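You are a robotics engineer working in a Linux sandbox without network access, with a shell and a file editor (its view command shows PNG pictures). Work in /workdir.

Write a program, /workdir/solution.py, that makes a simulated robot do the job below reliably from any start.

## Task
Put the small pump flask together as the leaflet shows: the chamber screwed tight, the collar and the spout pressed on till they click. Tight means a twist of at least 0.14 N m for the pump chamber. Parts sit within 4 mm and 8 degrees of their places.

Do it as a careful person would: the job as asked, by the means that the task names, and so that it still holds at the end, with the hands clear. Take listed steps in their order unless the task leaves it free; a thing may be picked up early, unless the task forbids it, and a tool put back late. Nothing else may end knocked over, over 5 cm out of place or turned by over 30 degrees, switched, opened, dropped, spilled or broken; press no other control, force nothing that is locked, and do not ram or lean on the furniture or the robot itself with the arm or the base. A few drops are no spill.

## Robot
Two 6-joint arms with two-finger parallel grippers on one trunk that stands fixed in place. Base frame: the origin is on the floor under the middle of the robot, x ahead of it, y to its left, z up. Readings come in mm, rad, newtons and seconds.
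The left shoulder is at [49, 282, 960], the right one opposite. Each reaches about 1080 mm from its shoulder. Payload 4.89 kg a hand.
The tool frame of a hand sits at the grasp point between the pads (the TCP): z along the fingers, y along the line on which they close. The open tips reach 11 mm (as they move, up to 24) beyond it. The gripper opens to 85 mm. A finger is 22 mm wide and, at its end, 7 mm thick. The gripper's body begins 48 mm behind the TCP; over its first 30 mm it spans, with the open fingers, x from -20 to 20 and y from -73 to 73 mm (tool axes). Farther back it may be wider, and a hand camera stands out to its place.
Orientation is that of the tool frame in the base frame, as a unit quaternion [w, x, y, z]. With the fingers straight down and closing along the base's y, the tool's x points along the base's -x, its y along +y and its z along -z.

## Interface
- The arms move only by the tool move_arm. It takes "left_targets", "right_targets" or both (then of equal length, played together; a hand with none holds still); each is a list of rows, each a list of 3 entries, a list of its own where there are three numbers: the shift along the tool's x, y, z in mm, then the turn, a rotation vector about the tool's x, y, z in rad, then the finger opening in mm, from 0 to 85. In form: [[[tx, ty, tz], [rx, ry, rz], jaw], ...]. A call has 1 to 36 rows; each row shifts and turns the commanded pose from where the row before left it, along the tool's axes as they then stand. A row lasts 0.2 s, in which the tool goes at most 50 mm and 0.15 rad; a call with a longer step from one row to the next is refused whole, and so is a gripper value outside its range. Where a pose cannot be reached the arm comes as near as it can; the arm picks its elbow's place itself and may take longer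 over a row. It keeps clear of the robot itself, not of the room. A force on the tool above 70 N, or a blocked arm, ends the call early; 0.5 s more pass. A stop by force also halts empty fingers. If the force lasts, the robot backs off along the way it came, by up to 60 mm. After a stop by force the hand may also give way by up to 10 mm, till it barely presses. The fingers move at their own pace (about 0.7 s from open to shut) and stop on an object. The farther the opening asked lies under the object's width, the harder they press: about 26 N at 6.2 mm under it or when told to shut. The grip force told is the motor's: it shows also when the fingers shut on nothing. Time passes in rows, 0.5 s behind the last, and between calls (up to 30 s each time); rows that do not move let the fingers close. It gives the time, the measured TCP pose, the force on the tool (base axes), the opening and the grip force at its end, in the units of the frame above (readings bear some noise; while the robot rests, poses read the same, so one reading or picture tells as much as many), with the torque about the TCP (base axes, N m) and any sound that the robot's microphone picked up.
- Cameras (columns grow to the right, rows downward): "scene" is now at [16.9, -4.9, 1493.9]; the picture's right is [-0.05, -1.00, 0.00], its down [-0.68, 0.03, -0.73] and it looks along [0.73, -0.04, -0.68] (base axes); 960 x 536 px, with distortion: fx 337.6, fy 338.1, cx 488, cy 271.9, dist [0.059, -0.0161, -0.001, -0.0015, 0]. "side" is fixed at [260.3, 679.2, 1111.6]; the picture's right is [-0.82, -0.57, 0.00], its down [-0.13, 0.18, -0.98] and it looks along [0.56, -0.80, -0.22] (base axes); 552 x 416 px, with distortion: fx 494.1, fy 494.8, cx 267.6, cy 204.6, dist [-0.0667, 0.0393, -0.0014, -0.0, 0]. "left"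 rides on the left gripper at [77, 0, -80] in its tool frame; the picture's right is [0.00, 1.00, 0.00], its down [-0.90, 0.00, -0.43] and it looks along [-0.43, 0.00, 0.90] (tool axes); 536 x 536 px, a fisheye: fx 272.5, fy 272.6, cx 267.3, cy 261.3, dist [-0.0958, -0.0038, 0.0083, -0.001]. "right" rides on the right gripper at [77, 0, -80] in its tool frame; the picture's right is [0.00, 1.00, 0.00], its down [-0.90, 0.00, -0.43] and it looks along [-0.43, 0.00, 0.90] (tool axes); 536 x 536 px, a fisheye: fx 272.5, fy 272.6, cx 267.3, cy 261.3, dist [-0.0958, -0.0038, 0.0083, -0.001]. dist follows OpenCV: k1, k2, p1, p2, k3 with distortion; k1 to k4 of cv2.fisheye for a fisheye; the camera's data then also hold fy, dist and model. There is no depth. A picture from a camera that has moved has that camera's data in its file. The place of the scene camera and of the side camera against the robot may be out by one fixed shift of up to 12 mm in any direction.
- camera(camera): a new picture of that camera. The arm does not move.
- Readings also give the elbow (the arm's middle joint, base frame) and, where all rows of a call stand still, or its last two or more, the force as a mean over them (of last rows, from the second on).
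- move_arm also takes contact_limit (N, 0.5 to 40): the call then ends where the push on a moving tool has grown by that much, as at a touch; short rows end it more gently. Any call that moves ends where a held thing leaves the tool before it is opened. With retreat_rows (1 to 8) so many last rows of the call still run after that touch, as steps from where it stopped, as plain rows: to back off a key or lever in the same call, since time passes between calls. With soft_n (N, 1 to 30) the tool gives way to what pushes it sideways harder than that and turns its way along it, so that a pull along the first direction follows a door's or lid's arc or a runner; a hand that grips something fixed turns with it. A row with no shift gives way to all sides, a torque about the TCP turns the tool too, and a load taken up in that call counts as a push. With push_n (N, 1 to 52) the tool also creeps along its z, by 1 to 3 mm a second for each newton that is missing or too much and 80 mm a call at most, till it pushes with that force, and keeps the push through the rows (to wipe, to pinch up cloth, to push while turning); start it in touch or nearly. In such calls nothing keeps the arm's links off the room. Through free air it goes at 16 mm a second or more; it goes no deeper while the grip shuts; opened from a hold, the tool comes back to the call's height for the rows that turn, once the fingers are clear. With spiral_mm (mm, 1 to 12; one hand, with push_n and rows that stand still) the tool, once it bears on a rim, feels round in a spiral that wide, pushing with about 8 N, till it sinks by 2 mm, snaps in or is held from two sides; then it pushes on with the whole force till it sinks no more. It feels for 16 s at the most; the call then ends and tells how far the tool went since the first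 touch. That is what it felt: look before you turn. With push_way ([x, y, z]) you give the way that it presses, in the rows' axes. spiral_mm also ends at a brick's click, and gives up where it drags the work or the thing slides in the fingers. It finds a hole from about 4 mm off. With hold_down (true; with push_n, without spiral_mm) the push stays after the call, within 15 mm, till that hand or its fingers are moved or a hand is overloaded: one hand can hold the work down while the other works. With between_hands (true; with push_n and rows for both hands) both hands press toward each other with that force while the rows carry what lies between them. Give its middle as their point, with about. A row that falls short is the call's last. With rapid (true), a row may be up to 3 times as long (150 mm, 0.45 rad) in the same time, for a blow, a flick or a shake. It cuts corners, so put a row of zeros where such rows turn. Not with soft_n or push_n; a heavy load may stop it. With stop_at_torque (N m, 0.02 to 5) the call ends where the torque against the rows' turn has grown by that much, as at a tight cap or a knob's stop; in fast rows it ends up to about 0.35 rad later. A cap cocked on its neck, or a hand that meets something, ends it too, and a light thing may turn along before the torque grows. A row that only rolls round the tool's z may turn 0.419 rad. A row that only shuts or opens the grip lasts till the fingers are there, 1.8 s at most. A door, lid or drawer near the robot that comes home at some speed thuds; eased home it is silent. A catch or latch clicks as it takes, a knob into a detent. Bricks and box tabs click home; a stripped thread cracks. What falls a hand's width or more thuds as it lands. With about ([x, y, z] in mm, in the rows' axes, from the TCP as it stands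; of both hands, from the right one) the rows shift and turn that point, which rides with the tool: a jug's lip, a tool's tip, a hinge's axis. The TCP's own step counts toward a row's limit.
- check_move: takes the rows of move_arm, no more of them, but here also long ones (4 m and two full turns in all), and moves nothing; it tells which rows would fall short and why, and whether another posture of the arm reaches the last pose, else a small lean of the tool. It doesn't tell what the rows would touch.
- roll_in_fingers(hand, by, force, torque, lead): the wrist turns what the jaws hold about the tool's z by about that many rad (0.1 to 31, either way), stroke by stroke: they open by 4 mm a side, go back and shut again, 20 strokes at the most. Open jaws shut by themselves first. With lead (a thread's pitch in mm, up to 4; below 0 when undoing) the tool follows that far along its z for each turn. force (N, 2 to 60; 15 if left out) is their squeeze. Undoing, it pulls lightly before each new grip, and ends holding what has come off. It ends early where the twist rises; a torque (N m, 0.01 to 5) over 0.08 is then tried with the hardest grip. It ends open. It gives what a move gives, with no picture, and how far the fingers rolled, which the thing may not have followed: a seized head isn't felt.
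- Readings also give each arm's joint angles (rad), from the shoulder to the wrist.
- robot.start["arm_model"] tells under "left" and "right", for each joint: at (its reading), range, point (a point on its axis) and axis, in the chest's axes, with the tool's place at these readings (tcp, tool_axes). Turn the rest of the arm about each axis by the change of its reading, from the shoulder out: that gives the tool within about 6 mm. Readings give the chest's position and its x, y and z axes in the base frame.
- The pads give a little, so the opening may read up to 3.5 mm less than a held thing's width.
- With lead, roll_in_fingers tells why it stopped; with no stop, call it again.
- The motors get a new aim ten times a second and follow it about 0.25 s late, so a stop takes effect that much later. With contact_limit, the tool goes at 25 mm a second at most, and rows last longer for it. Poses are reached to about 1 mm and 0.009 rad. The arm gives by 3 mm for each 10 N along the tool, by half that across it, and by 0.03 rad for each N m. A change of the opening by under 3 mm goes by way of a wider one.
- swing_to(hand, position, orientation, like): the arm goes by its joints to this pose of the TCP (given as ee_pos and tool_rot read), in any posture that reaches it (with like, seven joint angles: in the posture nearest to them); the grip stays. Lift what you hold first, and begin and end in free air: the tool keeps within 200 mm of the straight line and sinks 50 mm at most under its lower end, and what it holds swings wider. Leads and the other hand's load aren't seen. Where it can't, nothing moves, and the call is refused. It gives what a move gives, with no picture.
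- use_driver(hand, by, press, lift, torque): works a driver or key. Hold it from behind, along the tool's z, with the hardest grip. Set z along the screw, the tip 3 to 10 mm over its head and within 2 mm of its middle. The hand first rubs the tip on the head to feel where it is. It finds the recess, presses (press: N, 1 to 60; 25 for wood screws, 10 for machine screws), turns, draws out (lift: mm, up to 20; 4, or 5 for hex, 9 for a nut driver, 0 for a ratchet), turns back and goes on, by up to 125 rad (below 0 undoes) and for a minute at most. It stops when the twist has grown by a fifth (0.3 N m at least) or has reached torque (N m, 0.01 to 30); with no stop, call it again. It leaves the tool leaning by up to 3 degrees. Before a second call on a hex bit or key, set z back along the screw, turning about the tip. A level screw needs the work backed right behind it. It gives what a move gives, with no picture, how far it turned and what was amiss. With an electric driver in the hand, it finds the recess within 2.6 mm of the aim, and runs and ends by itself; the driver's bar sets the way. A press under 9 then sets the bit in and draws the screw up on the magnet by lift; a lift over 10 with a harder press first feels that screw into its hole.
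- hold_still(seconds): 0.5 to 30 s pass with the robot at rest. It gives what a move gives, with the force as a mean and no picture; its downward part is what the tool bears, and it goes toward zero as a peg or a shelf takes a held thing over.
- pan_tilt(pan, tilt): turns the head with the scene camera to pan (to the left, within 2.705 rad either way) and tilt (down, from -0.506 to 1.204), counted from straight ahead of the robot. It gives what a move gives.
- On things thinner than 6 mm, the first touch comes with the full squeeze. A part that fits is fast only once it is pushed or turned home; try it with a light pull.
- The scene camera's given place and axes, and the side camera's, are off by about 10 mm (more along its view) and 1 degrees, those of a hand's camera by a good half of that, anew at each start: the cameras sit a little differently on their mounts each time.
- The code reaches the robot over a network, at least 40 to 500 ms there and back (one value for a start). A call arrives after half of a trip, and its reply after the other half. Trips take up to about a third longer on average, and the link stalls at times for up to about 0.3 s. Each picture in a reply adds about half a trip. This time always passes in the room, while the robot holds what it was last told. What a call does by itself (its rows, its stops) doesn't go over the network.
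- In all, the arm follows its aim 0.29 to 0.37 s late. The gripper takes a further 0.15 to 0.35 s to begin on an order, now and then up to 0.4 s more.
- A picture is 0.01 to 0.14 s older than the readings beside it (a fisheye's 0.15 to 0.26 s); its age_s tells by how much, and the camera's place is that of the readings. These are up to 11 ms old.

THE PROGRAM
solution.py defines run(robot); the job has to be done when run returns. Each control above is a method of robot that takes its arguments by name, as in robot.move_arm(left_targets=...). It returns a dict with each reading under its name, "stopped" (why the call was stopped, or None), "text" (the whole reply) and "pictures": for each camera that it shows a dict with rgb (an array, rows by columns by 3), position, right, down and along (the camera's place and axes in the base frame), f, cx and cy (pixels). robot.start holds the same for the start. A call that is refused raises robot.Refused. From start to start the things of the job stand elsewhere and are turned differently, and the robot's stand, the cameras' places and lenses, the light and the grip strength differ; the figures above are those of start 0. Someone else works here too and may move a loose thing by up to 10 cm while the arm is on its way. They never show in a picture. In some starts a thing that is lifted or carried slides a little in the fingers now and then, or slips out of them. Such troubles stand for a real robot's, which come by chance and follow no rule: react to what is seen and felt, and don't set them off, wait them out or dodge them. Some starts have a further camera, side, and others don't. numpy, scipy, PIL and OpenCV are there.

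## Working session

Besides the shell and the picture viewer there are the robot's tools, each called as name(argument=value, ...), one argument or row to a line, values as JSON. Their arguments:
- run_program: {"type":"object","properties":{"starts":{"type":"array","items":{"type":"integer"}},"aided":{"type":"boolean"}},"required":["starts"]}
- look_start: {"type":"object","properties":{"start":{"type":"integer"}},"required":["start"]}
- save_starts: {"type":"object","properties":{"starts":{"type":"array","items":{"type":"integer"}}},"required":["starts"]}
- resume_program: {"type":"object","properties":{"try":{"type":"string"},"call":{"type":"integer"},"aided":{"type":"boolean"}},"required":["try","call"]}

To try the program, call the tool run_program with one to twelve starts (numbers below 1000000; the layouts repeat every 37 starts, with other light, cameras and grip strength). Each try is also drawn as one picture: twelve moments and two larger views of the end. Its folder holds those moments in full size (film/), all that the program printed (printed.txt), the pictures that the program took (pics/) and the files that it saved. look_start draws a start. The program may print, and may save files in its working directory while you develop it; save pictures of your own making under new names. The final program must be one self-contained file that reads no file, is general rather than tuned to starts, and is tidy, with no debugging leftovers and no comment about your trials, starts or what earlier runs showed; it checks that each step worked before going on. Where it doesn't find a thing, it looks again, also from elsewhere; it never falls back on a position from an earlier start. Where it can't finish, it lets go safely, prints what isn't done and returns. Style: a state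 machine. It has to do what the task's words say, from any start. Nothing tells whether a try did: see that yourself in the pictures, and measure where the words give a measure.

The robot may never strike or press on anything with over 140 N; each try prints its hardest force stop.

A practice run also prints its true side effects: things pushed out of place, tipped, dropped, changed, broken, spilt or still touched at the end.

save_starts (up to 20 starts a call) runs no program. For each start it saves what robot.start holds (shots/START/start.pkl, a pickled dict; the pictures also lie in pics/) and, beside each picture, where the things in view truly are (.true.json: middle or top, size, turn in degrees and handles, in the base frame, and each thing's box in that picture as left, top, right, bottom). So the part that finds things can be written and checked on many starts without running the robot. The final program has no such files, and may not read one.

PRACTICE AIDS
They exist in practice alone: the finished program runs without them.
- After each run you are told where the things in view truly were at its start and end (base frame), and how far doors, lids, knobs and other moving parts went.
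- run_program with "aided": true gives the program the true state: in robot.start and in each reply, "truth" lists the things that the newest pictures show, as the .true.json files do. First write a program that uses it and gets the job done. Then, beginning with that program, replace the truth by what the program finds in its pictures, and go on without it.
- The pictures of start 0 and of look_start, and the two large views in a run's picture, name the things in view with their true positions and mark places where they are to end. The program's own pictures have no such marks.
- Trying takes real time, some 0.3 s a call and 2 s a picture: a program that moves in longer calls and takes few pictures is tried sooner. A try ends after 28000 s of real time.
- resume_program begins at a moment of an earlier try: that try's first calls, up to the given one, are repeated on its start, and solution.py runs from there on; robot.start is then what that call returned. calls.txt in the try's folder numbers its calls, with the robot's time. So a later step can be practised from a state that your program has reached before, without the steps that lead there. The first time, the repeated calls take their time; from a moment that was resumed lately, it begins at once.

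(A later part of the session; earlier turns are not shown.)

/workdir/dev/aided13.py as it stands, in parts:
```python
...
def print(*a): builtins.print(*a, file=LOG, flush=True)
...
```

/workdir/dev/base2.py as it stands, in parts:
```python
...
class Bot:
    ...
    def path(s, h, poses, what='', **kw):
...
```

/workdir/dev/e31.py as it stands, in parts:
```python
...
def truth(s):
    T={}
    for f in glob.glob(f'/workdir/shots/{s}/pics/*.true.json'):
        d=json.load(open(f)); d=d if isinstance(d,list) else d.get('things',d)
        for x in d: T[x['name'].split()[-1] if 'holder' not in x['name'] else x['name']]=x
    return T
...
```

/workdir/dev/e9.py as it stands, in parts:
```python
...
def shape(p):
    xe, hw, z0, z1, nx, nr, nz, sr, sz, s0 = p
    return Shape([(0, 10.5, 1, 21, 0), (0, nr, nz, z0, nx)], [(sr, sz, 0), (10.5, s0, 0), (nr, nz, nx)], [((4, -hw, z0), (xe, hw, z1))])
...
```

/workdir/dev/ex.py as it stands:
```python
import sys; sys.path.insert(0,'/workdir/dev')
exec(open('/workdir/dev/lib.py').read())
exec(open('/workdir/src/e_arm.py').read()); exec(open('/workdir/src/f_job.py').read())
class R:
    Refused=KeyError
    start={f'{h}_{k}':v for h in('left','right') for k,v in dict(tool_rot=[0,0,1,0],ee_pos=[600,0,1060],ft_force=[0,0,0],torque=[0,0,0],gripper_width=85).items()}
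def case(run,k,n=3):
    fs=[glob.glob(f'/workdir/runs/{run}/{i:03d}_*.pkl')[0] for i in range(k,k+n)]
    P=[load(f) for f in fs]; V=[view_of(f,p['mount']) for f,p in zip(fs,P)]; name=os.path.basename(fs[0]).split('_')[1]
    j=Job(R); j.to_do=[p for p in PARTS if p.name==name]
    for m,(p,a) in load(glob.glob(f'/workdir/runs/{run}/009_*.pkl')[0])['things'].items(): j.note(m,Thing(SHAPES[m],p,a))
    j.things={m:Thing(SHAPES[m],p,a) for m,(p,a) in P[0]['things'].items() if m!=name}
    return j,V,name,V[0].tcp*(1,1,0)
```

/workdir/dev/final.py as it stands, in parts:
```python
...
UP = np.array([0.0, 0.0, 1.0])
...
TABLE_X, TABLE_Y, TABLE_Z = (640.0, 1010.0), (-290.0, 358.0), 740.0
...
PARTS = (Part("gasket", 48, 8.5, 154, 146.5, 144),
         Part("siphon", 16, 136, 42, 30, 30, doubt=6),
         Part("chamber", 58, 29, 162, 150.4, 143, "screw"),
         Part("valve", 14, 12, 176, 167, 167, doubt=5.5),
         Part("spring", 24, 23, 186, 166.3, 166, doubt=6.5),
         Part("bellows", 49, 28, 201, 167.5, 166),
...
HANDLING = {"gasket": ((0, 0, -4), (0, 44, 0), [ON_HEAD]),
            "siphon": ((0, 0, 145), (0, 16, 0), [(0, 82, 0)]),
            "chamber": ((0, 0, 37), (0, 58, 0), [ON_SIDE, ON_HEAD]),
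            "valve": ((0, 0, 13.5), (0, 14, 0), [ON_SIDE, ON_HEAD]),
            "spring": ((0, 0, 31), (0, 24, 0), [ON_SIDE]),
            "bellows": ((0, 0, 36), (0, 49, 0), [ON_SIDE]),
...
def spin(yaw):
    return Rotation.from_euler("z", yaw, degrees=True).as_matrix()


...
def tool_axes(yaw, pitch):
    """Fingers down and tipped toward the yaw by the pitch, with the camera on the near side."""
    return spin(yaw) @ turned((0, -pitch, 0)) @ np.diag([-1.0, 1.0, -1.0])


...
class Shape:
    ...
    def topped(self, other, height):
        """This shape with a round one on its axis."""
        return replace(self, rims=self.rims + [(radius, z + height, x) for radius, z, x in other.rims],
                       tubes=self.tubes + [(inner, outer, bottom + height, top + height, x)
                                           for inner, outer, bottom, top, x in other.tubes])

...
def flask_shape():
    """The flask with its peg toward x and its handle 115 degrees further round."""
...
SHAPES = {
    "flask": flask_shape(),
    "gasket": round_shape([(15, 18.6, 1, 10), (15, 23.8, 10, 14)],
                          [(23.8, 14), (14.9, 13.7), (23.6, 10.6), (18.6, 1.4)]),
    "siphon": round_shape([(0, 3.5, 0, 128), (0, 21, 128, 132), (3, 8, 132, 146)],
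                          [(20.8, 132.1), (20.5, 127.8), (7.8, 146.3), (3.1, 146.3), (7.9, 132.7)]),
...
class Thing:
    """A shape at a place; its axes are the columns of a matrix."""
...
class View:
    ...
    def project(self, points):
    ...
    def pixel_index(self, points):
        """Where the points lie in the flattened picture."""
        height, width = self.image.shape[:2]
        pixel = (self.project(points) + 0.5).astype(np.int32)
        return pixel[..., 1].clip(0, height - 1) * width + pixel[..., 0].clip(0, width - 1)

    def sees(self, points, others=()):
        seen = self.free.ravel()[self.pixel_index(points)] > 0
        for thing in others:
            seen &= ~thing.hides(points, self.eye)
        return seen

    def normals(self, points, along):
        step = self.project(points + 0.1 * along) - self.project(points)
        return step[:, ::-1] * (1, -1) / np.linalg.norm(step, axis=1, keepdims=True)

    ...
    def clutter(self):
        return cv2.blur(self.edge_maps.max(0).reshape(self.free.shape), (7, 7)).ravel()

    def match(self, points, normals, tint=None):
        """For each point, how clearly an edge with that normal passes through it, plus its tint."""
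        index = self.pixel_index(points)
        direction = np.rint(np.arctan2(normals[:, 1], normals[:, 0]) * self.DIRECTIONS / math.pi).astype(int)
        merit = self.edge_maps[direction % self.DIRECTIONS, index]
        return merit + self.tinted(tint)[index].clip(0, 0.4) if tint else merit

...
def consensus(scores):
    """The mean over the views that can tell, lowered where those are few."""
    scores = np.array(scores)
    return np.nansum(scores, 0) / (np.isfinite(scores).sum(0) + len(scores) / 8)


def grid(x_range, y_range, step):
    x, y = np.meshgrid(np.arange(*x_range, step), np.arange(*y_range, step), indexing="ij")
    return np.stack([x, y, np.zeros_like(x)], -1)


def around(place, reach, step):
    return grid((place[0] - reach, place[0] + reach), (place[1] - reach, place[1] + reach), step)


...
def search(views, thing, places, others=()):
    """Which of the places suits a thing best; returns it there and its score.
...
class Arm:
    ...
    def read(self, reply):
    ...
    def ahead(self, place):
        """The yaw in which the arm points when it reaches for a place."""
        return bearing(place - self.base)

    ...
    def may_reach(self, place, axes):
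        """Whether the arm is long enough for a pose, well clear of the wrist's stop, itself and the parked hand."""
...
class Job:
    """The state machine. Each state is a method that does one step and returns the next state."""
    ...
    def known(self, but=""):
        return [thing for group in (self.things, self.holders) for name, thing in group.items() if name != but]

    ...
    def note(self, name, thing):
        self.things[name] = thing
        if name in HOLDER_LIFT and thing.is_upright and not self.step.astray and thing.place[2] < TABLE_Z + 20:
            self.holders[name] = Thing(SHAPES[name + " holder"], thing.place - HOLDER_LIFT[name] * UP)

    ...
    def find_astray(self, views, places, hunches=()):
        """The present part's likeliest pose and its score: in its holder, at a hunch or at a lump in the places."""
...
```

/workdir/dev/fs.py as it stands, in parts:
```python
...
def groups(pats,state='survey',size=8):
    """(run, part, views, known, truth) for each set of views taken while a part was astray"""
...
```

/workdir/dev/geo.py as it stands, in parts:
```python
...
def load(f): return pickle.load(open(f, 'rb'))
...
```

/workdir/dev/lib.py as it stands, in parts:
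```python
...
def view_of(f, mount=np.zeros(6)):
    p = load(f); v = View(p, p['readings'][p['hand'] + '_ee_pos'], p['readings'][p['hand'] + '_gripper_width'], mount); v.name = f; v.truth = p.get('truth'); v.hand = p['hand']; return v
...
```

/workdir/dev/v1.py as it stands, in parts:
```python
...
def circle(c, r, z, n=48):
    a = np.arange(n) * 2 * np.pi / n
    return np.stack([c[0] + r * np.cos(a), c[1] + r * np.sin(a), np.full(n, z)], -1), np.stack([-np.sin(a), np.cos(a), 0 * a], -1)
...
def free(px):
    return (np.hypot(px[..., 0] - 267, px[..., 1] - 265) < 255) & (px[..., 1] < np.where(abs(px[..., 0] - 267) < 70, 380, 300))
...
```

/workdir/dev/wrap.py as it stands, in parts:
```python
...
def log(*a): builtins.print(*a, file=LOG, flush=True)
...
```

View /workdir/runs/029_start158/film.png

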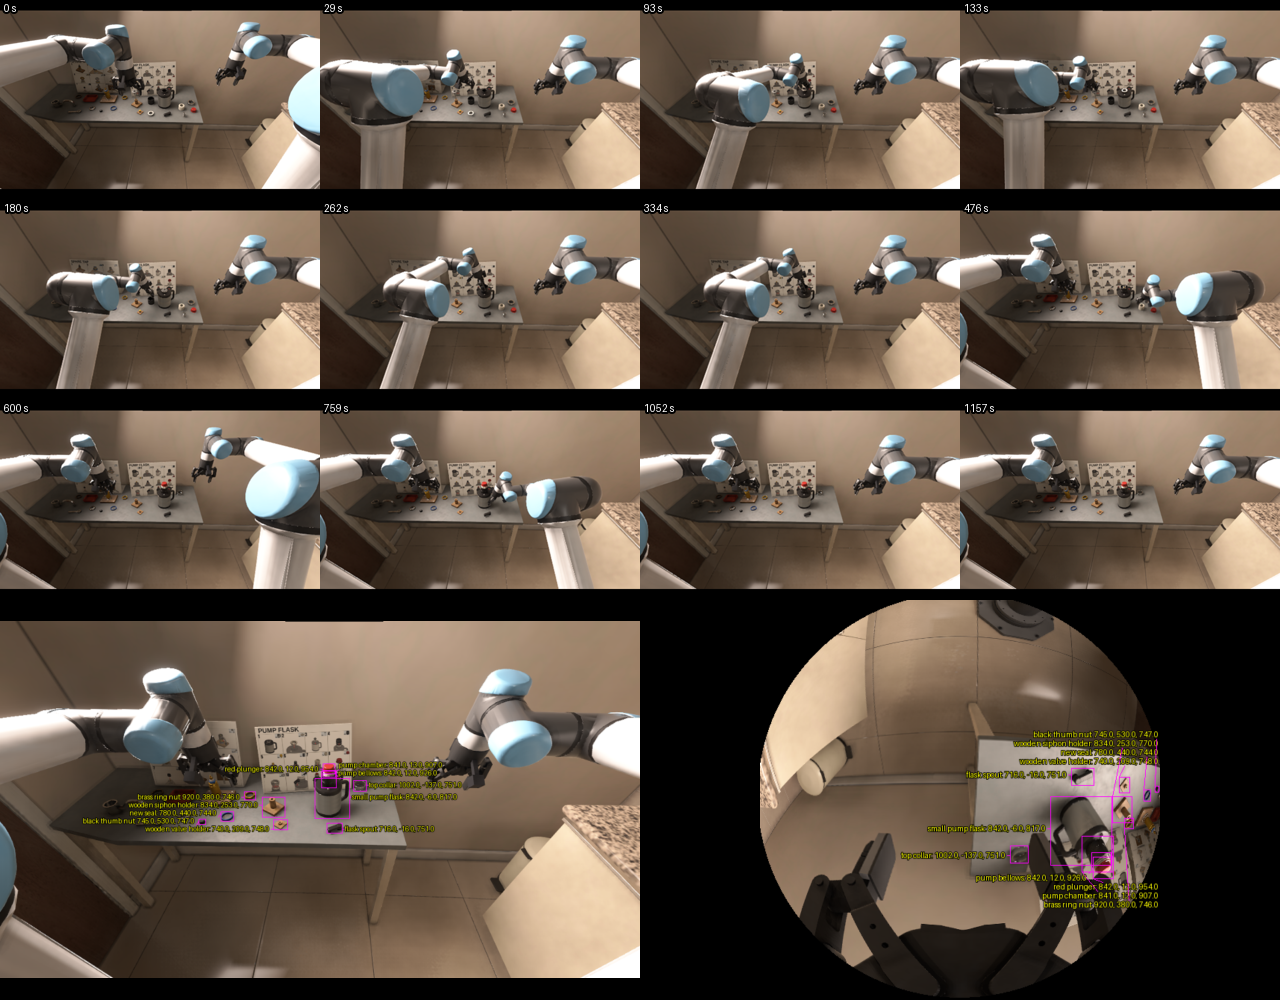

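```bash
cd /workdir && export OMP_NUM_THREADS=1 && cat > dev/e81.py <<'P'
exec(open('/workdir/dev/ex.py').read())
ims=[]
for run,ks in [(r,(2,)) for r in sys.argv[1:]]:
    m=load(glob.glob(f'runs/{run}/*_spring_approach.pkl')[0])['mount']
    G=grid((560,1160),(-400,300),2)+TABLE_Z*UP
    for k in ks:
        v=view_of(glob.glob(f'runs/{run}/{k+1:03d}_*.pkl')[0],m)
        px=v.project(G).astype(np.float32)
        im=cv2.remap(np.ascontiguousarray(v.lens['rgb'][:,:,::-1]),px[...,0],px[...,1],cv2.INTER_LINEAR)
        im=(255*(im/255.)**.7).astype(np.uint8)
        for x in (640,945,1010,1060): im[(x-560)//2,::3]=(0,255,0)
        for y in (-290,-130): im[::3,(y+400)//2]=(0,255,0)
        ims.append(np.ascontiguousarray(im[::-1,::-1]))
cv2.imwrite('v/a.png',np.vstack([np.hstack(ims[i:i+4]) for i in range(0,len(ims),4)]))
P
python dev/e81.py 029_start{130,148,149,150,151,152,153,154,155,156,157,158}
```

```text
(no output)
```

View /workdir/v/a.png

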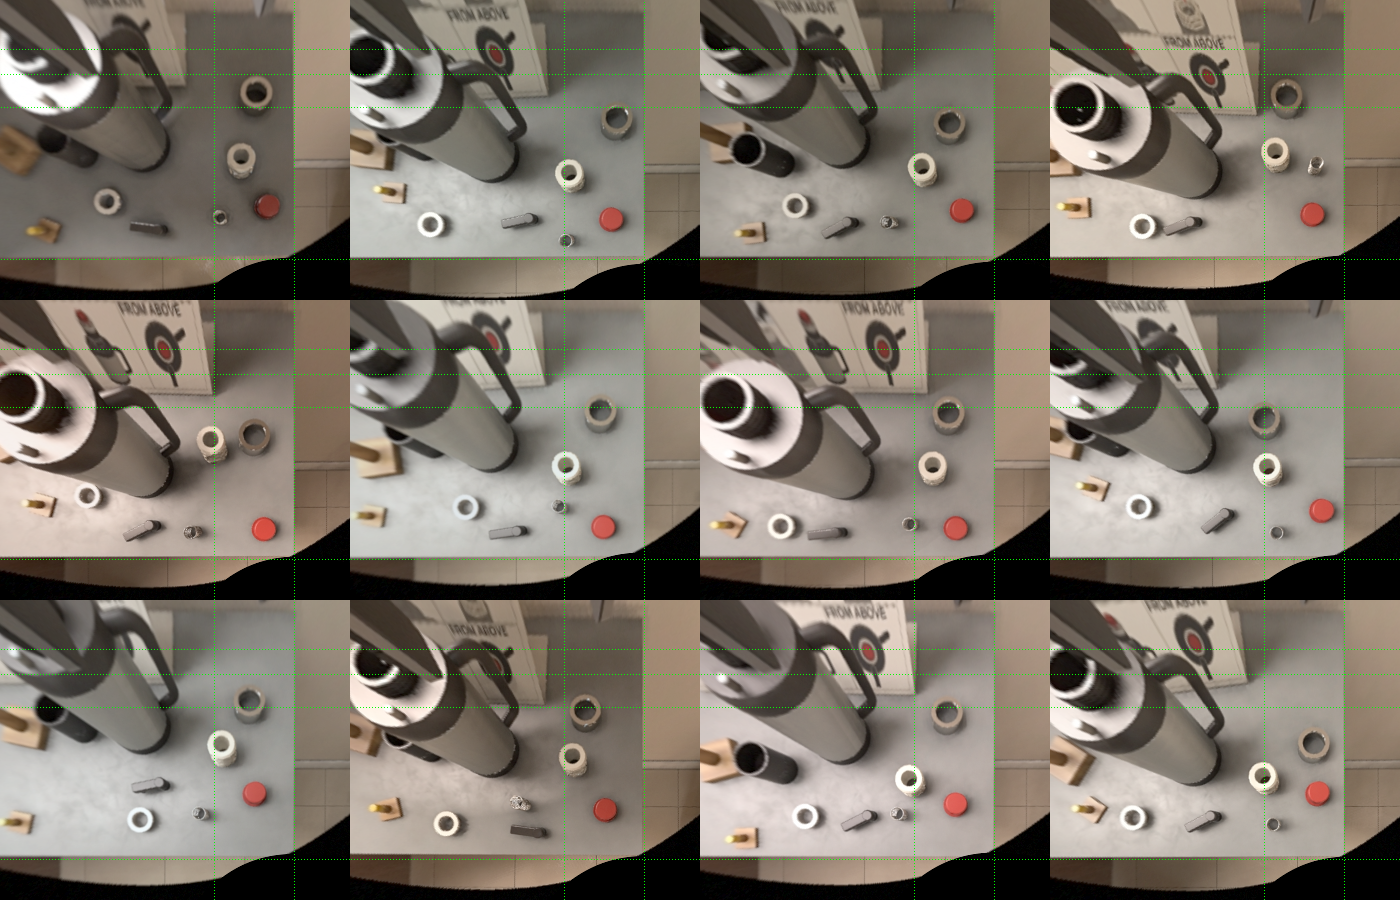

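```bash
cd /workdir && cat > dev/slips.py <<'P'
import glob,re,sys
for f in sorted(glob.glob('runs/0*/log.txt')):
    if f[5:8]<sys.argv[1]: continue
    L=open(f).read().split('\n')
    for i,l in enumerate(L):
        if 'it slipped' in l:
            n=l.split()[1][:-1]
            at=[x for x in L[i-4:i] if x.startswith('  #') and '] y' in x][-1]
            st=[x for x in L[:i] if x.startswith('==')][-1].split()[1]
            t=next((re.search(r'TRUE (\[.*?\]) tilt (\d+)',x) for x in L[i:i+400] if re.search(r'TRUE (\[.*?\]) tilt',x)),None)
            print(f[5:-8],n,st,re.search(r'\[[-\d.]+, .*?\]',at)[0],'->',t and t.groups(), 'LOST' if any(x.startswith('NOTE Not fitted: '+n) for x in L) else '')
P
python dev/slips.py 000 | awk '{print}' | cut -c1-130
```

```text
017_start13 collar grasp [888.2, -228.9, 788.9] -> None 
017_start18 collar carry [889.8, -87.6, 1027.5] -> None LOST
017_start19 spout carry [725.1, -2.8, 1033.4] -> None LOST
019_start7 gasket carry [713.8, 10.5, 963.7] -> None LOST
021_start1 gasket grasp [867.7, 9.7, 926.8] -> None 
021_start4 spring set_down [705.9, 140.5, 965.9] -> None 
021_start4 valve grasp [720.5, 247.6, 958.4] -> None 
021_start7 spring grasp [720.4, -114.4, 972.1] -> None 
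022_start39 siphon grasp [833.0, 270.3, 972.5] -> None LOST
022_start44 spout set_down [775.2, -14.2, 990.2] -> None LOST
023_start87 spring carry [744.3, -93.4, 979.7] -> ('[748.0, -92.0, 757.0]', '0') 
023_start87 bellows set_down [806.8, -166.6, 974.4] -> ('[767.0, -247.0, 752.0]', '0') 
023_start87 collar grasp [879.9, -228.6, 961.6] -> ('[894.0, -229.0, 751.0]', '0') 
023_start87 spout grasp [730.2, -2.4, 970.8] -> ('[748.0, 6.0, 751.0]', '0') 
023_start87 valve grasp [699.7, 272.5, 828.8] -> ('[729.0, 192.0, 756.0]', '0') 
027_start111 siphon grasp [848.8, 242.3, 927.1] -> ('[856.0, 239.0, 827.0]', '3') 
027_start112 plunger carry [731.6, -224.7, 952.7] -> ('[782.0, -175.0, 752.0]', '180') 
027_start115 plunger carry [700.7, -209.3, 925.9] -> ('[696.0, -215.0, 752.0]', '0') 
027_start39 spring grasp [811.2, -231.1, 845.0] -> ('[816.0, -262.0, 752.0]', '90') 
028_start121 collar carry [853.7, -226.9, 1025.2] -> ('[-76.0, -455.0, 11.0]', '180') LOST
029_start130 siphon grasp [849.0, 258.6, 927.3] -> ('[856.0, 256.0, 827.0]', '0') 
029_start130 bellows carry [819.1, -186.5, 974.7] -> ('[824.0, -184.0, 760.0]', '0') 
029_start150 gasket carry [703.4, 106.0, 935.3] -> ('[801.0, 119.0, 747.0]', '0') 
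029_start153 plunger carry [695.5, -215.5, 987.3] -> ('[695.0, -212.0, 752.0]', '0') 
029_start155 siphon grasp [884.6, 234.9, 928.2] -> ('[895.0, 234.0, 827.0]', '2') 
029_start155 spring carry [841.5, -28.8, 1012.4] -> ('[725.0, -82.0, 752.0]', '90') 
029_start155 collar carry [905.1, -27.7, 1025.5] -> ('[492.0, -162.0, 11.0]', '180') LOST
029_start158 collar carry [838.4, -24.2, 1025.4] -> ('[1002.0, -137.0, 751.0]', '180') LOST
```

```bash
cd /workdir && export OMP_NUM_THREADS=1 && cat >> dev/ex.py <<'P'
def survey_case(run,k=1):
    fs=[glob.glob(f'/workdir/runs/{run}/{i:03d}_*.pkl')[0] for i in range(k,k+8)]
    later=[load(f) for f in sorted(glob.glob(f'/workdir/runs/{run}/*_approach.pkl'))]
    M={p['hand']:p['mount'] for p in later}
    V=[view_of(f,M[load(f)['hand']]) for f in fs]; name=os.path.basename(fs[0]).split('_')[1]
    j=Job(R); j.to_do=list(PARTS[[p.name for p in PARTS].index(name):])
    for m,(p,a) in later[0]['things'].items(): j.note(m,Thing(SHAPES[m],p,a))
    if k>1:
        j.things={m:Thing(SHAPES[m],p,a) for m,(p,a) in load(fs[0])['things'].items() if m!=name}
        for part in PARTS[:len(PARTS)-len(j.to_do)]: j.flask_shape=j.flask_shape.topped(SHAPES[part.name],part.seat)
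        j.things['flask'].shape=j.flask_shape
    return j,V,name
P
cat > dev/e82.py <<'P'
exec(open('/workdir/dev/ex.py').read())
ims=[]
for run in sys.argv[1:]:
    j,V,name=survey_case(run)
    G=grid((600,1140),(-320,400),4); spots=G.reshape(-1,3)+(TABLE_Z+8)*UP; maps=[]
    for v in V:
        seen=v.sees(spots,j.known())&(np.linalg.norm(spots-v.eye,axis=1)<450)
        seen=cv2.erode(seen.reshape(G.shape[:2]).astype(np.uint8),None).ravel()
        maps.append(np.where(seen,v.clutter[v.pixel_index(spots)],np.nan))
    im=(consensus(maps).reshape(G.shape[:2])*500).clip(0,255).astype(np.uint8)
    im=cv2.cvtColor(im,cv2.COLOR_GRAY2BGR); im[np.isfinite(maps).sum(0).reshape(G.shape[:2])==0]=(90,0,0)
    ims.append(cv2.resize(np.ascontiguousarray(im[::-1,::-1]),None,fx=2,fy=2))
cv2.imwrite('v/a.png',np.vstack([np.hstack(ims[i:i+4]) for i in range(0,len(ims),4)]))
P
python dev/e82.py 029_start{130,148,149,150,151,152,153,154,155,156,157,158}
```

```text
(no output)
```

View /workdir/v/a.png

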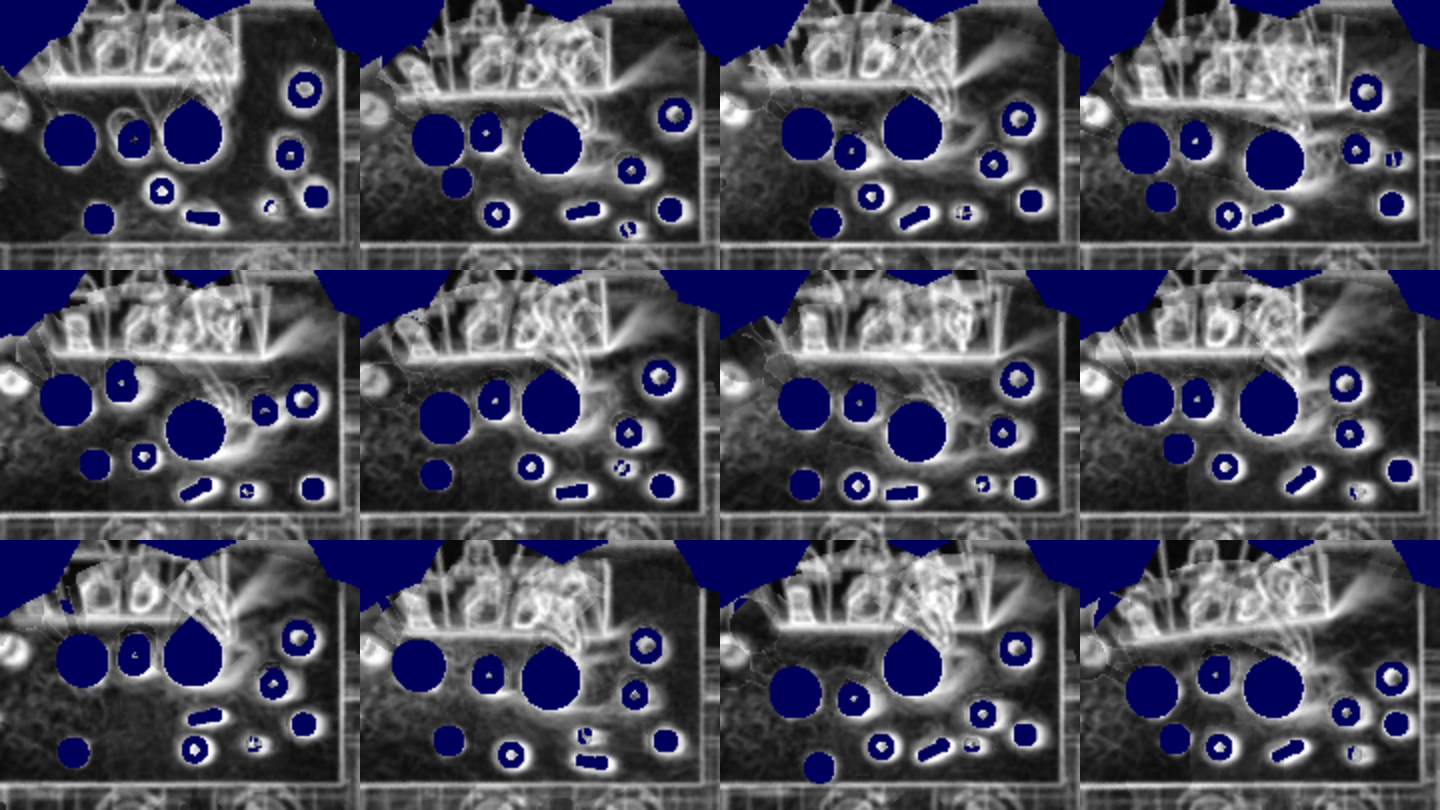

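```bash
cd /workdir && export OMP_NUM_THREADS=1 && cat > dev/e83.py <<'P'
exec(open('/workdir/dev/ex.py').read())
j=Job(R); a=j.arms[0]
for y in (0,-137,-260):
  for z in (766,1025):
    print(y,z,[(p,max([x for x in range(700,1200,5) if a.may_reach(np.array([x,y,z],float),tool_axes(a.ahead(np.array([x,y,z])),p))])) for p in (-62,-55,0,20,30,40,50,60)])
# leaflet detection
def find_leaflet(views, others):
    foot = np.arange(-205, 206, 10.0)[:, None] * (0, 1, 0)
    middles = grid((910,1040),(10,230),2).reshape(-1,3) + TABLE_Z*UP
    best=[]
    for yaw in range(-12,13):
        pts = middles[:,None] + foot @ spin(yaw).T
        sc = consensus([np.where(v.free.ravel()[i]>0, v.clutter[i], np.nan) for v in views for i in [v.pixel_index(np.float32(pts))]]).mean(1)
        best.append((sc.max(), yaw, middles[sc.argmax()]))
    return max(best,key=lambda b:b[0])
ims=[]
for run in sys.argv[1:]:
    j,V,name=survey_case(run); t0=time.time()
    s,yaw,m=find_leaflet(V,j.known()); print(run,'%.2f'%s,yaw,m,'%.1fs'%(time.time()-t0))
    for v in (V[0],V[4]):
        im=(255*(v.lens['rgb'][:,:,::-1]/255.)**0.7).astype(np.uint8).copy()
        P=np.vstack([np.linspace((0,-210,0),(0,210,0),40),np.linspace((0,-210,0),(100,-210,200),20),np.linspace((0,210,0),(100,210,200),20)])@spin(yaw).T+m
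        for p in v.project(P): cv2.circle(im,tuple(np.rint(p).astype(int).tolist()),1,(0,255,0),-1)
        ims.append(im[200:])
cv2.imwrite('v/a.png',np.vstack([np.hstack(ims[i:i+2]) for i in range(0,len(ims),2)]))
P
python dev/e83.py 029_start{150,153,158}
```

```text
Traceback (most recent call last):
  File "/workdir/dev/e83.py", line 5, in <module>
    print(y,z,[(p,max([x for x in range(700,1200,5) if a.may_reach(np.array([x,y,z],float),tool_axes(a.ahead(np.array([x,y,z])),p))])) for p in (-62,-55,0,20,30,40,50,60)])
                  ~~~^^^^^^^^^^^^^^^^^^^^^^^^^^^^^^^^^^^^^^^^^^^^^^^^^^^^^^^^^^^^^^^^^^^^^^^^^^^^^^^^^^^^^^^^^^^^^^^^^^^^^^^^^^^^^^^^
ValueError: max() iterable argument is empty
```

View /workdir/v/a.png

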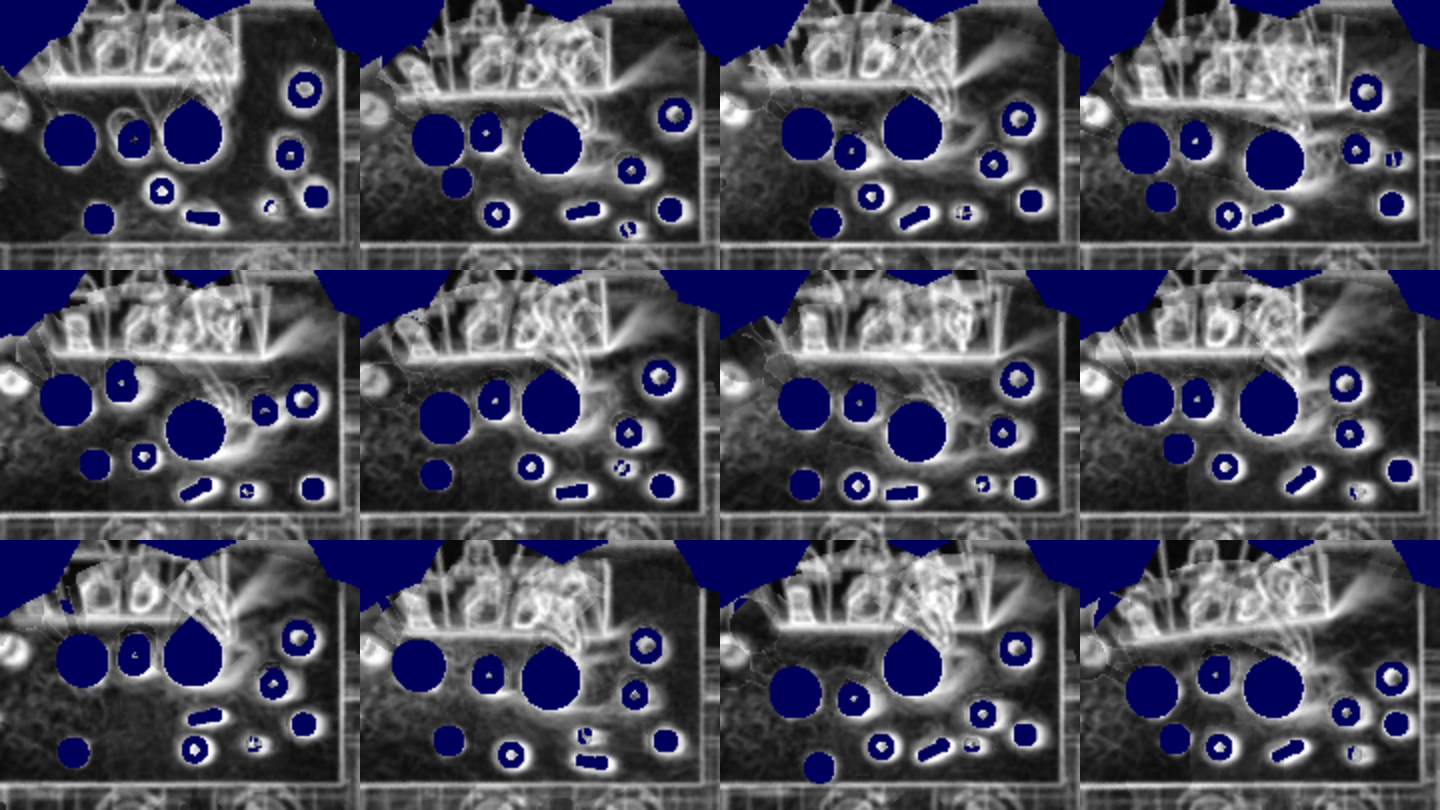

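```bash
cd /workdir && export OMP_NUM_THREADS=1 && sed -i 's/for p in (-62,-55,0,20/for p in (0,20/' dev/e83.py && python dev/e83.py 029_start{150,153,158}
```

```text
0 766 [(0, 880), (20, 965), (30, 1000), (40, 1025), (50, 1035), (60, 1040)]
0 1025 [(0, 815), (20, 920), (30, 965), (40, 1005), (50, 1030), (60, 1050)]
-137 766 [(0, 935), (20, 1015), (30, 1050), (40, 1070), (50, 1085), (60, 1090)]
-137 1025 [(0, 875), (20, 975), (30, 1015), (40, 1055), (50, 1080), (60, 1100)]
-260 766 [(0, 965), (20, 1045), (30, 1075), (40, 1100), (50, 1110), (60, 1115)]
-260 1025 [(0, 905), (20, 1005), (30, 1045), (40, 1080), (50, 1105), (60, 1125)]
029_start150 0.47 -1 [936. 204. 740.] 2.2s
029_start153 0.49 -1 [972.  56. 740.] 2.2s
029_start158 0.46 8 [948. 216. 740.] 2.0s
```

View /workdir/v/a.png

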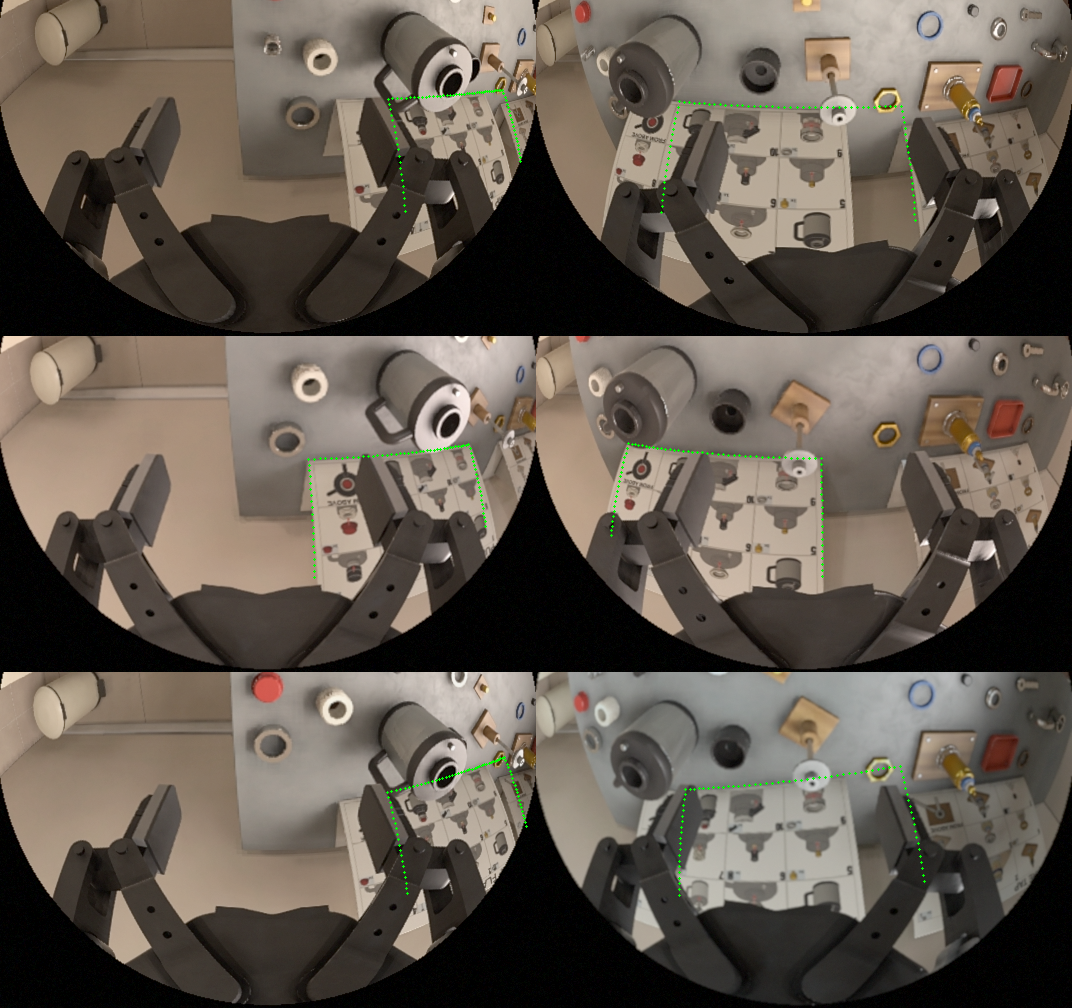

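```bash
cd /workdir && export OMP_NUM_THREADS=1 && cat > dev/e83.py <<'P'
exec(open('/workdir/dev/ex.py').read())
def find_leaflet(views):
    corners = np.array([(80, -1, 160), (0, -1, 0), (0, 1, 0), (80, 1, 160)]) * (1, 212, 1)
    middles = np.float32(grid((900,1050),(-20,240),2.5).reshape(-1,1,3) + TABLE_Z*UP)
    best=[]
    for yaw in range(-12,13):
        start, end = corners[:-1] @ spin(yaw).T, corners[1:] @ spin(yaw).T
        points, along = np.float32(np.linspace(start, end, 14).reshape(-1, 3)), np.tile(end - start, (14, 1)) / 100
        sc = sum(v.match(points + middles, v.normals(points + middles.mean(0), along)).mean(1) for v in views)
        best.append((sc.max(), yaw, middles[sc.argmax(),0],sc))
    b=max(best,key=lambda b:b[0]); far=np.linalg.norm(middles[:,0]-b[2],axis=1)>25
    return (*b[:3],max(x[3][far].max() for x in best))
ims=[]
for run in sys.argv[1:]:
    j,V,name=survey_case(run); t0=time.time()
    s,yaw,m,s2=find_leaflet(V); print(run,'%.2f %.2f'%(s,s2),yaw,m,'%.1fs'%(time.time()-t0))
    for v in (V[4],):
        im=(255*(v.lens['rgb'][:,:,::-1]/255.)**0.7).astype(np.uint8).copy()
        P=np.vstack([np.linspace((0,-210,0),(0,210,0),40),np.linspace((0,-210,0),(100,-210,200),20),np.linspace((0,210,0),(100,210,200),20)])@spin(yaw).T+m
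        for p in v.project(P): cv2.circle(im,tuple(np.rint(p).astype(int).tolist()),1,(0,255,0),-1)
        ims.append(im[270:470,50:400])
cv2.imwrite('v/a.png',np.vstack([np.hstack(ims[i:i+4]) for i in range(0,len(ims),4)]))
P
python dev/e83.py 029_start{130,148,149,150,151,152,153,154,155,156,157,158} 028_start{122,123,124,125,126,127,128,129}
```

```text
029_start130 2.16 1.86 0 [985. 140. 740.] 2.4s
029_start148 2.12 1.80 3 [952.5 115.  740. ] 2.3s
029_start149 2.14 1.83 0 [972.5 150.  740. ] 2.2s
029_start150 2.30 1.92 -3 [925.   97.5 740. ] 2.2s
029_start151 2.36 1.83 -1 [975.  90. 740.] 2.1s
029_start152 2.32 2.02 3 [962.5 117.5 740. ] 2.1s
029_start153 2.56 1.92 -2 [965.   57.5 740. ] 2.2s
029_start154 2.19 1.81 0 [967.5 175.  740. ] 2.2s
029_start155 2.04 1.90 0 [982.5 167.5 740. ] 2.2s
029_start156 2.04 1.75 -1 [952.5 122.5 740. ] 2.3s
029_start157 2.33 1.84 0 [962.5  80.  740. ] 2.3s
029_start158 2.52 1.70 7 [955.  112.5 740. ] 2.2s
028_start122 2.12 1.80 6 [947.5  97.5 740. ] 2.1s
028_start123 2.15 1.88 2 [982.5 175.  740. ] 2.2s
028_start124 2.12 1.82 0 [965. 150. 740.] 2.0s
028_start125 2.31 1.92 2 [960.  137.5 740. ] 2.0s
028_start126 2.51 1.83 0 [965. 130. 740.] 1.8s
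028_start127 2.17 1.94 -2 [925.   67.5 740. ] 1.8s
028_start128 2.25 1.77 3 [935.   62.5 740. ] 1.8s
028_start129 2.18 1.88 0 [982.5 132.5 740. ] 2.2s
```

View /workdir/v/a.png

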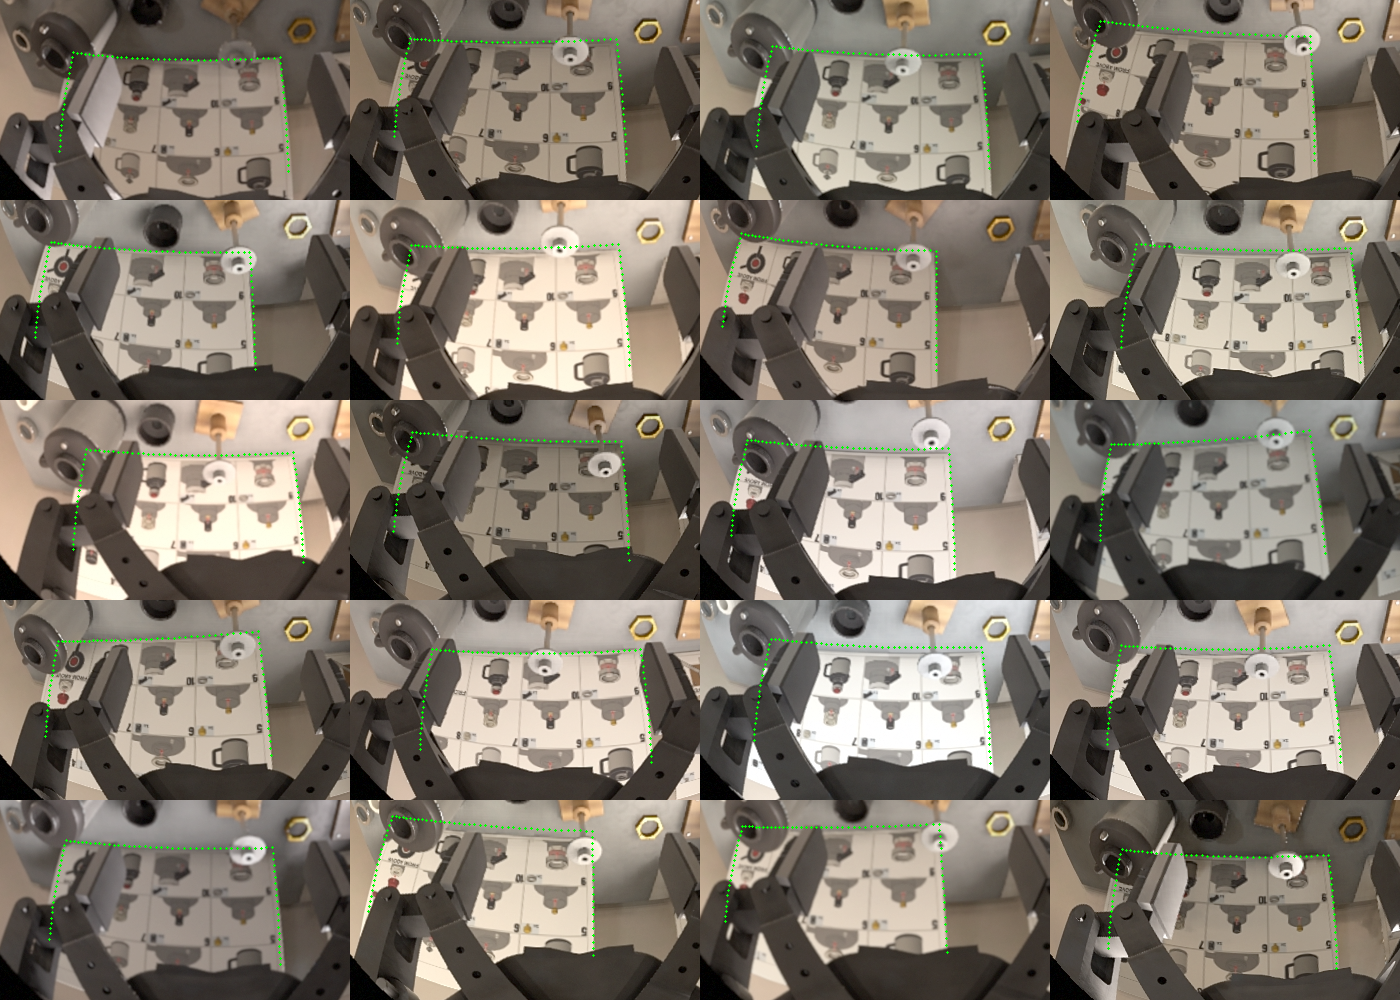

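```bash
cd /workdir && export OMP_NUM_THREADS=1 && cat > dev/e84.py <<'P'
exec(open('/workdir/dev/ex.py').read())
C={'029_start130':(0,985,140),'029_start150':(-3,925,97),'029_start153':(-2,965,57),'029_start155':(0,982,167),'029_start158':(7,955,112),'028_start127':(-2,925,67),'029_start152':(3,962,117)}
W=(208,211,214,217,220,223); S=(0.3,0.36,0.42,0.47,0.52); T=np.zeros((len(W),len(S)))
for run,(y0,x,y) in C.items():
    j,V,name=survey_case(run)
    middles = np.float32(around((x,y),14,1.5).reshape(-1,1,3) + TABLE_Z*UP)
    for a,w in enumerate(W):
      for b,s in enumerate(S):
        corners = np.array([(160*s, -1, 160), (0, -1, 0), (0, 1, 0), (160*s, 1, 160)]) * (1, w, 1); best=0
        for yaw in np.arange(y0-2,y0+2.1,.5):
            start, end = corners[:-1] @ spin(yaw).T, corners[1:] @ spin(yaw).T
            points, along = np.float32(np.linspace(start, end, 14).reshape(-1, 3)), np.tile(end - start, (14, 1)) / 100
            best=max(best,sum(v.match(points + middles, v.normals(points + middles.mean(0), along)).mean(1) for v in V).max())
        T[a,b]+=best/len(C)
print(T)
P
python dev/e84.py
```

```text
[[3.   2.96 2.7  2.44 2.24]
 [3.24 3.23 2.9  2.56 2.3 ]
 [2.76 2.86 2.62 2.35 2.17]
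 [2.57 2.7  2.53 2.27 2.08]
 [2.47 2.6  2.47 2.27 2.1 ]
 [2.4  2.51 2.4  2.19 2.04]]
```

```bash
cd /workdir && export OMP_NUM_THREADS=1 && cat > dev/e85.py <<'P'
exec(open('/workdir/dev/ex.py').read())
import itertools, multiprocessing
def cases():
    for d in sorted(glob.glob('runs/0*')):
        run=d[5:]
        if run<'021': continue
        cnt={}
        for key,g in itertools.groupby(sorted(glob.glob(f'{d}/*.pkl')),key=lambda f:os.path.basename(f)[4:-4]):
            g=list(g)
            if key.endswith('examine') and len(g)%3==0:
                for i in range(0,len(g),3):
                    cnt[key]=cnt.get(key,0)+1
                    if cnt[key]<=(8 if run>'027' else 4): yield run,int(os.path.basename(g[i])[:3])
@lru_cache
def leaf(run):
    f=f'/tmp/leaf_{run}.pk'
    if not os.path.exists(f):
        l=find_leaflet(survey_case(run)[1]); pickle.dump((l.place,l.axes),open(f,'wb'))
    return Leaflet(*load(f))
def one(c):
    run,k=c
    try: j,V,name,spot=case(run,k)
    except Exception as e: return None
    if 'find_leaflet' in globals():
        try: j.leaflet=leaf(run)
        except Exception: j.leaflet=Leaflet(np.array([960,100,740.]),np.eye(3))
    if run>'027':
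        for part in PARTS[:[p.name for p in PARTS].index(name)]: j.things['flask'].shape=j.things['flask'].shape.topped(SHAPES[part.name],part.seat)
    f,s=j.find_astray(V,around(spot,120,4),[spot]); t=V[-1].truth[name]
    mid=f.place+f.axes@((20 if name=='spout' else 0),0,f.shape.height/2)
    return run,k,name,round(s,2),round(math.dist(mid,t['centre'])),round(math.dist(spot[:2],t['centre'][:2])),t['tilt'],round(math.degrees(math.acos(f.axes[2,2].clip(-1,1))))
with multiprocessing.Pool(2) as p: Rz=[r for r in p.map(one,list(cases())) if r]
pickle.dump(Rz,open('/tmp/e85_'+sys.argv[1],'wb'))
for n in HANDLING: print(n,'true',sorted(r[3] for r in Rz if r[2]==n and r[4]<12),'false',sorted(r[3] for r in Rz if r[2]==n and r[4]>=12))
for r in Rz:
    if r[5]<130 and (r[4]>=12 or min(abs(r[6]-r[7]),abs(180-r[6]-r[7]))>20): print(r)
P
time python dev/e85.py old 2>&1 | sed 's/np.float64//g; s/[()]//g'
```

```text
gasket true [0.6, 0.61, 0.64, 0.69] false []
siphon true [0.28, 0.28, 0.29, 0.32, 0.37, 0.55, 0.6, 0.63] false [0.4, 0.45]
chamber true [0.46, 0.46, 0.47, 0.5, 0.5, 0.51, 0.51, 0.51, 0.51, 0.52, 0.53, 0.55] false []
valve true [0.61] false [0.62, 0.63, 0.66, 0.78]
spring true [0.32, 0.34, 0.34, 0.4, 0.42, 0.42, 0.46, 0.47] false [0.24, 0.31, 0.4, 0.44]
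bellows true [0.38, 0.39, 0.42, 0.51, 0.55, 0.57, 0.57] false [0.4, 0.43, 0.47, 0.49]
plunger true [0.71, 0.75, 0.77, 0.77, 0.78, 0.78, 0.78, 0.79, 0.79, 0.8, 0.81, 0.81] false [0.57, 0.57, 0.6, 0.68, 0.87]
collar true [0.43, 0.43, 0.45, 0.49, 0.55] false [0.08, 0.09, 0.12, 0.12, 0.13, 0.14, 0.15, 0.17, 0.19, 0.2, 0.21, 0.22, 0.23, 0.24, 0.25, 0.26, 0.27, 0.28]
spout true [0.32, 0.4, 0.42, 0.42, 0.42, 0.43, 0.45, 0.5] false [0.3, 0.3, 0.32, 0.34, 0.41, 0.41, 0.45]
'023_start87', 40, 'spring', 0.24, 50, 73, 0, 90
'023_start87', 44, 'spring', 0.4, 50, 50, 0, 0
'023_start87', 51, 'spring', 0.31, 45, 5, 0, 90
'023_start87', 55, 'spring', 0.44, 50, 53, 0, 0
'023_start87', 65, 'bellows', 0.43, 53, 72, 0, 90
'023_start87', 69, 'bellows', 0.4, 51, 50, 0, 90
'023_start87', 73, 'bellows', 0.47, 51, 50, 0, 90
'023_start87', 77, 'bellows', 0.49, 54, 49, 0, 90
'023_start87', 96, 'plunger', 0.68, 89, 75, 0, 180
'023_start87', 100, 'plunger', 0.6, 19, 65, 0, 180
'023_start87', 104, 'plunger', 0.57, 20, 67, 0, 180
'023_start87', 108, 'plunger', 0.57, 17, 66, 0, 180
'023_start87', 136, 'spout', 0.34, 41, 19, 0, 180
'023_start87', 139, 'spout', 0.3, 41, 25, 0, 180
'023_start87', 142, 'spout', 0.32, 41, 24, 0, 180
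'023_start87', 145, 'spout', 0.3, 41, 24, 0, 180
'023_start87', 162, 'valve', 0.63, 94, 84, 0, 90
'023_start87', 166, 'valve', 0.66, 79, 82, 0, 90
'023_start87', 170, 'valve', 0.62, 82, 81, 0, 90
'023_start87', 174, 'valve', 0.78, 116, 86, 0, 180
'024_start80', 65, 'plunger', 0.87, 47, 3, 0, 180
'024_start80', 79, 'spout', 0.41, 60, 36, 0, 180
'024_start80', 83, 'spout', 0.41, 46, 34, 0, 90
'024_start80', 87, 'spout', 0.45, 25, 32, 0, 0
real	2m6.848s
user	3m57.477s
sys	0m2.526s
```

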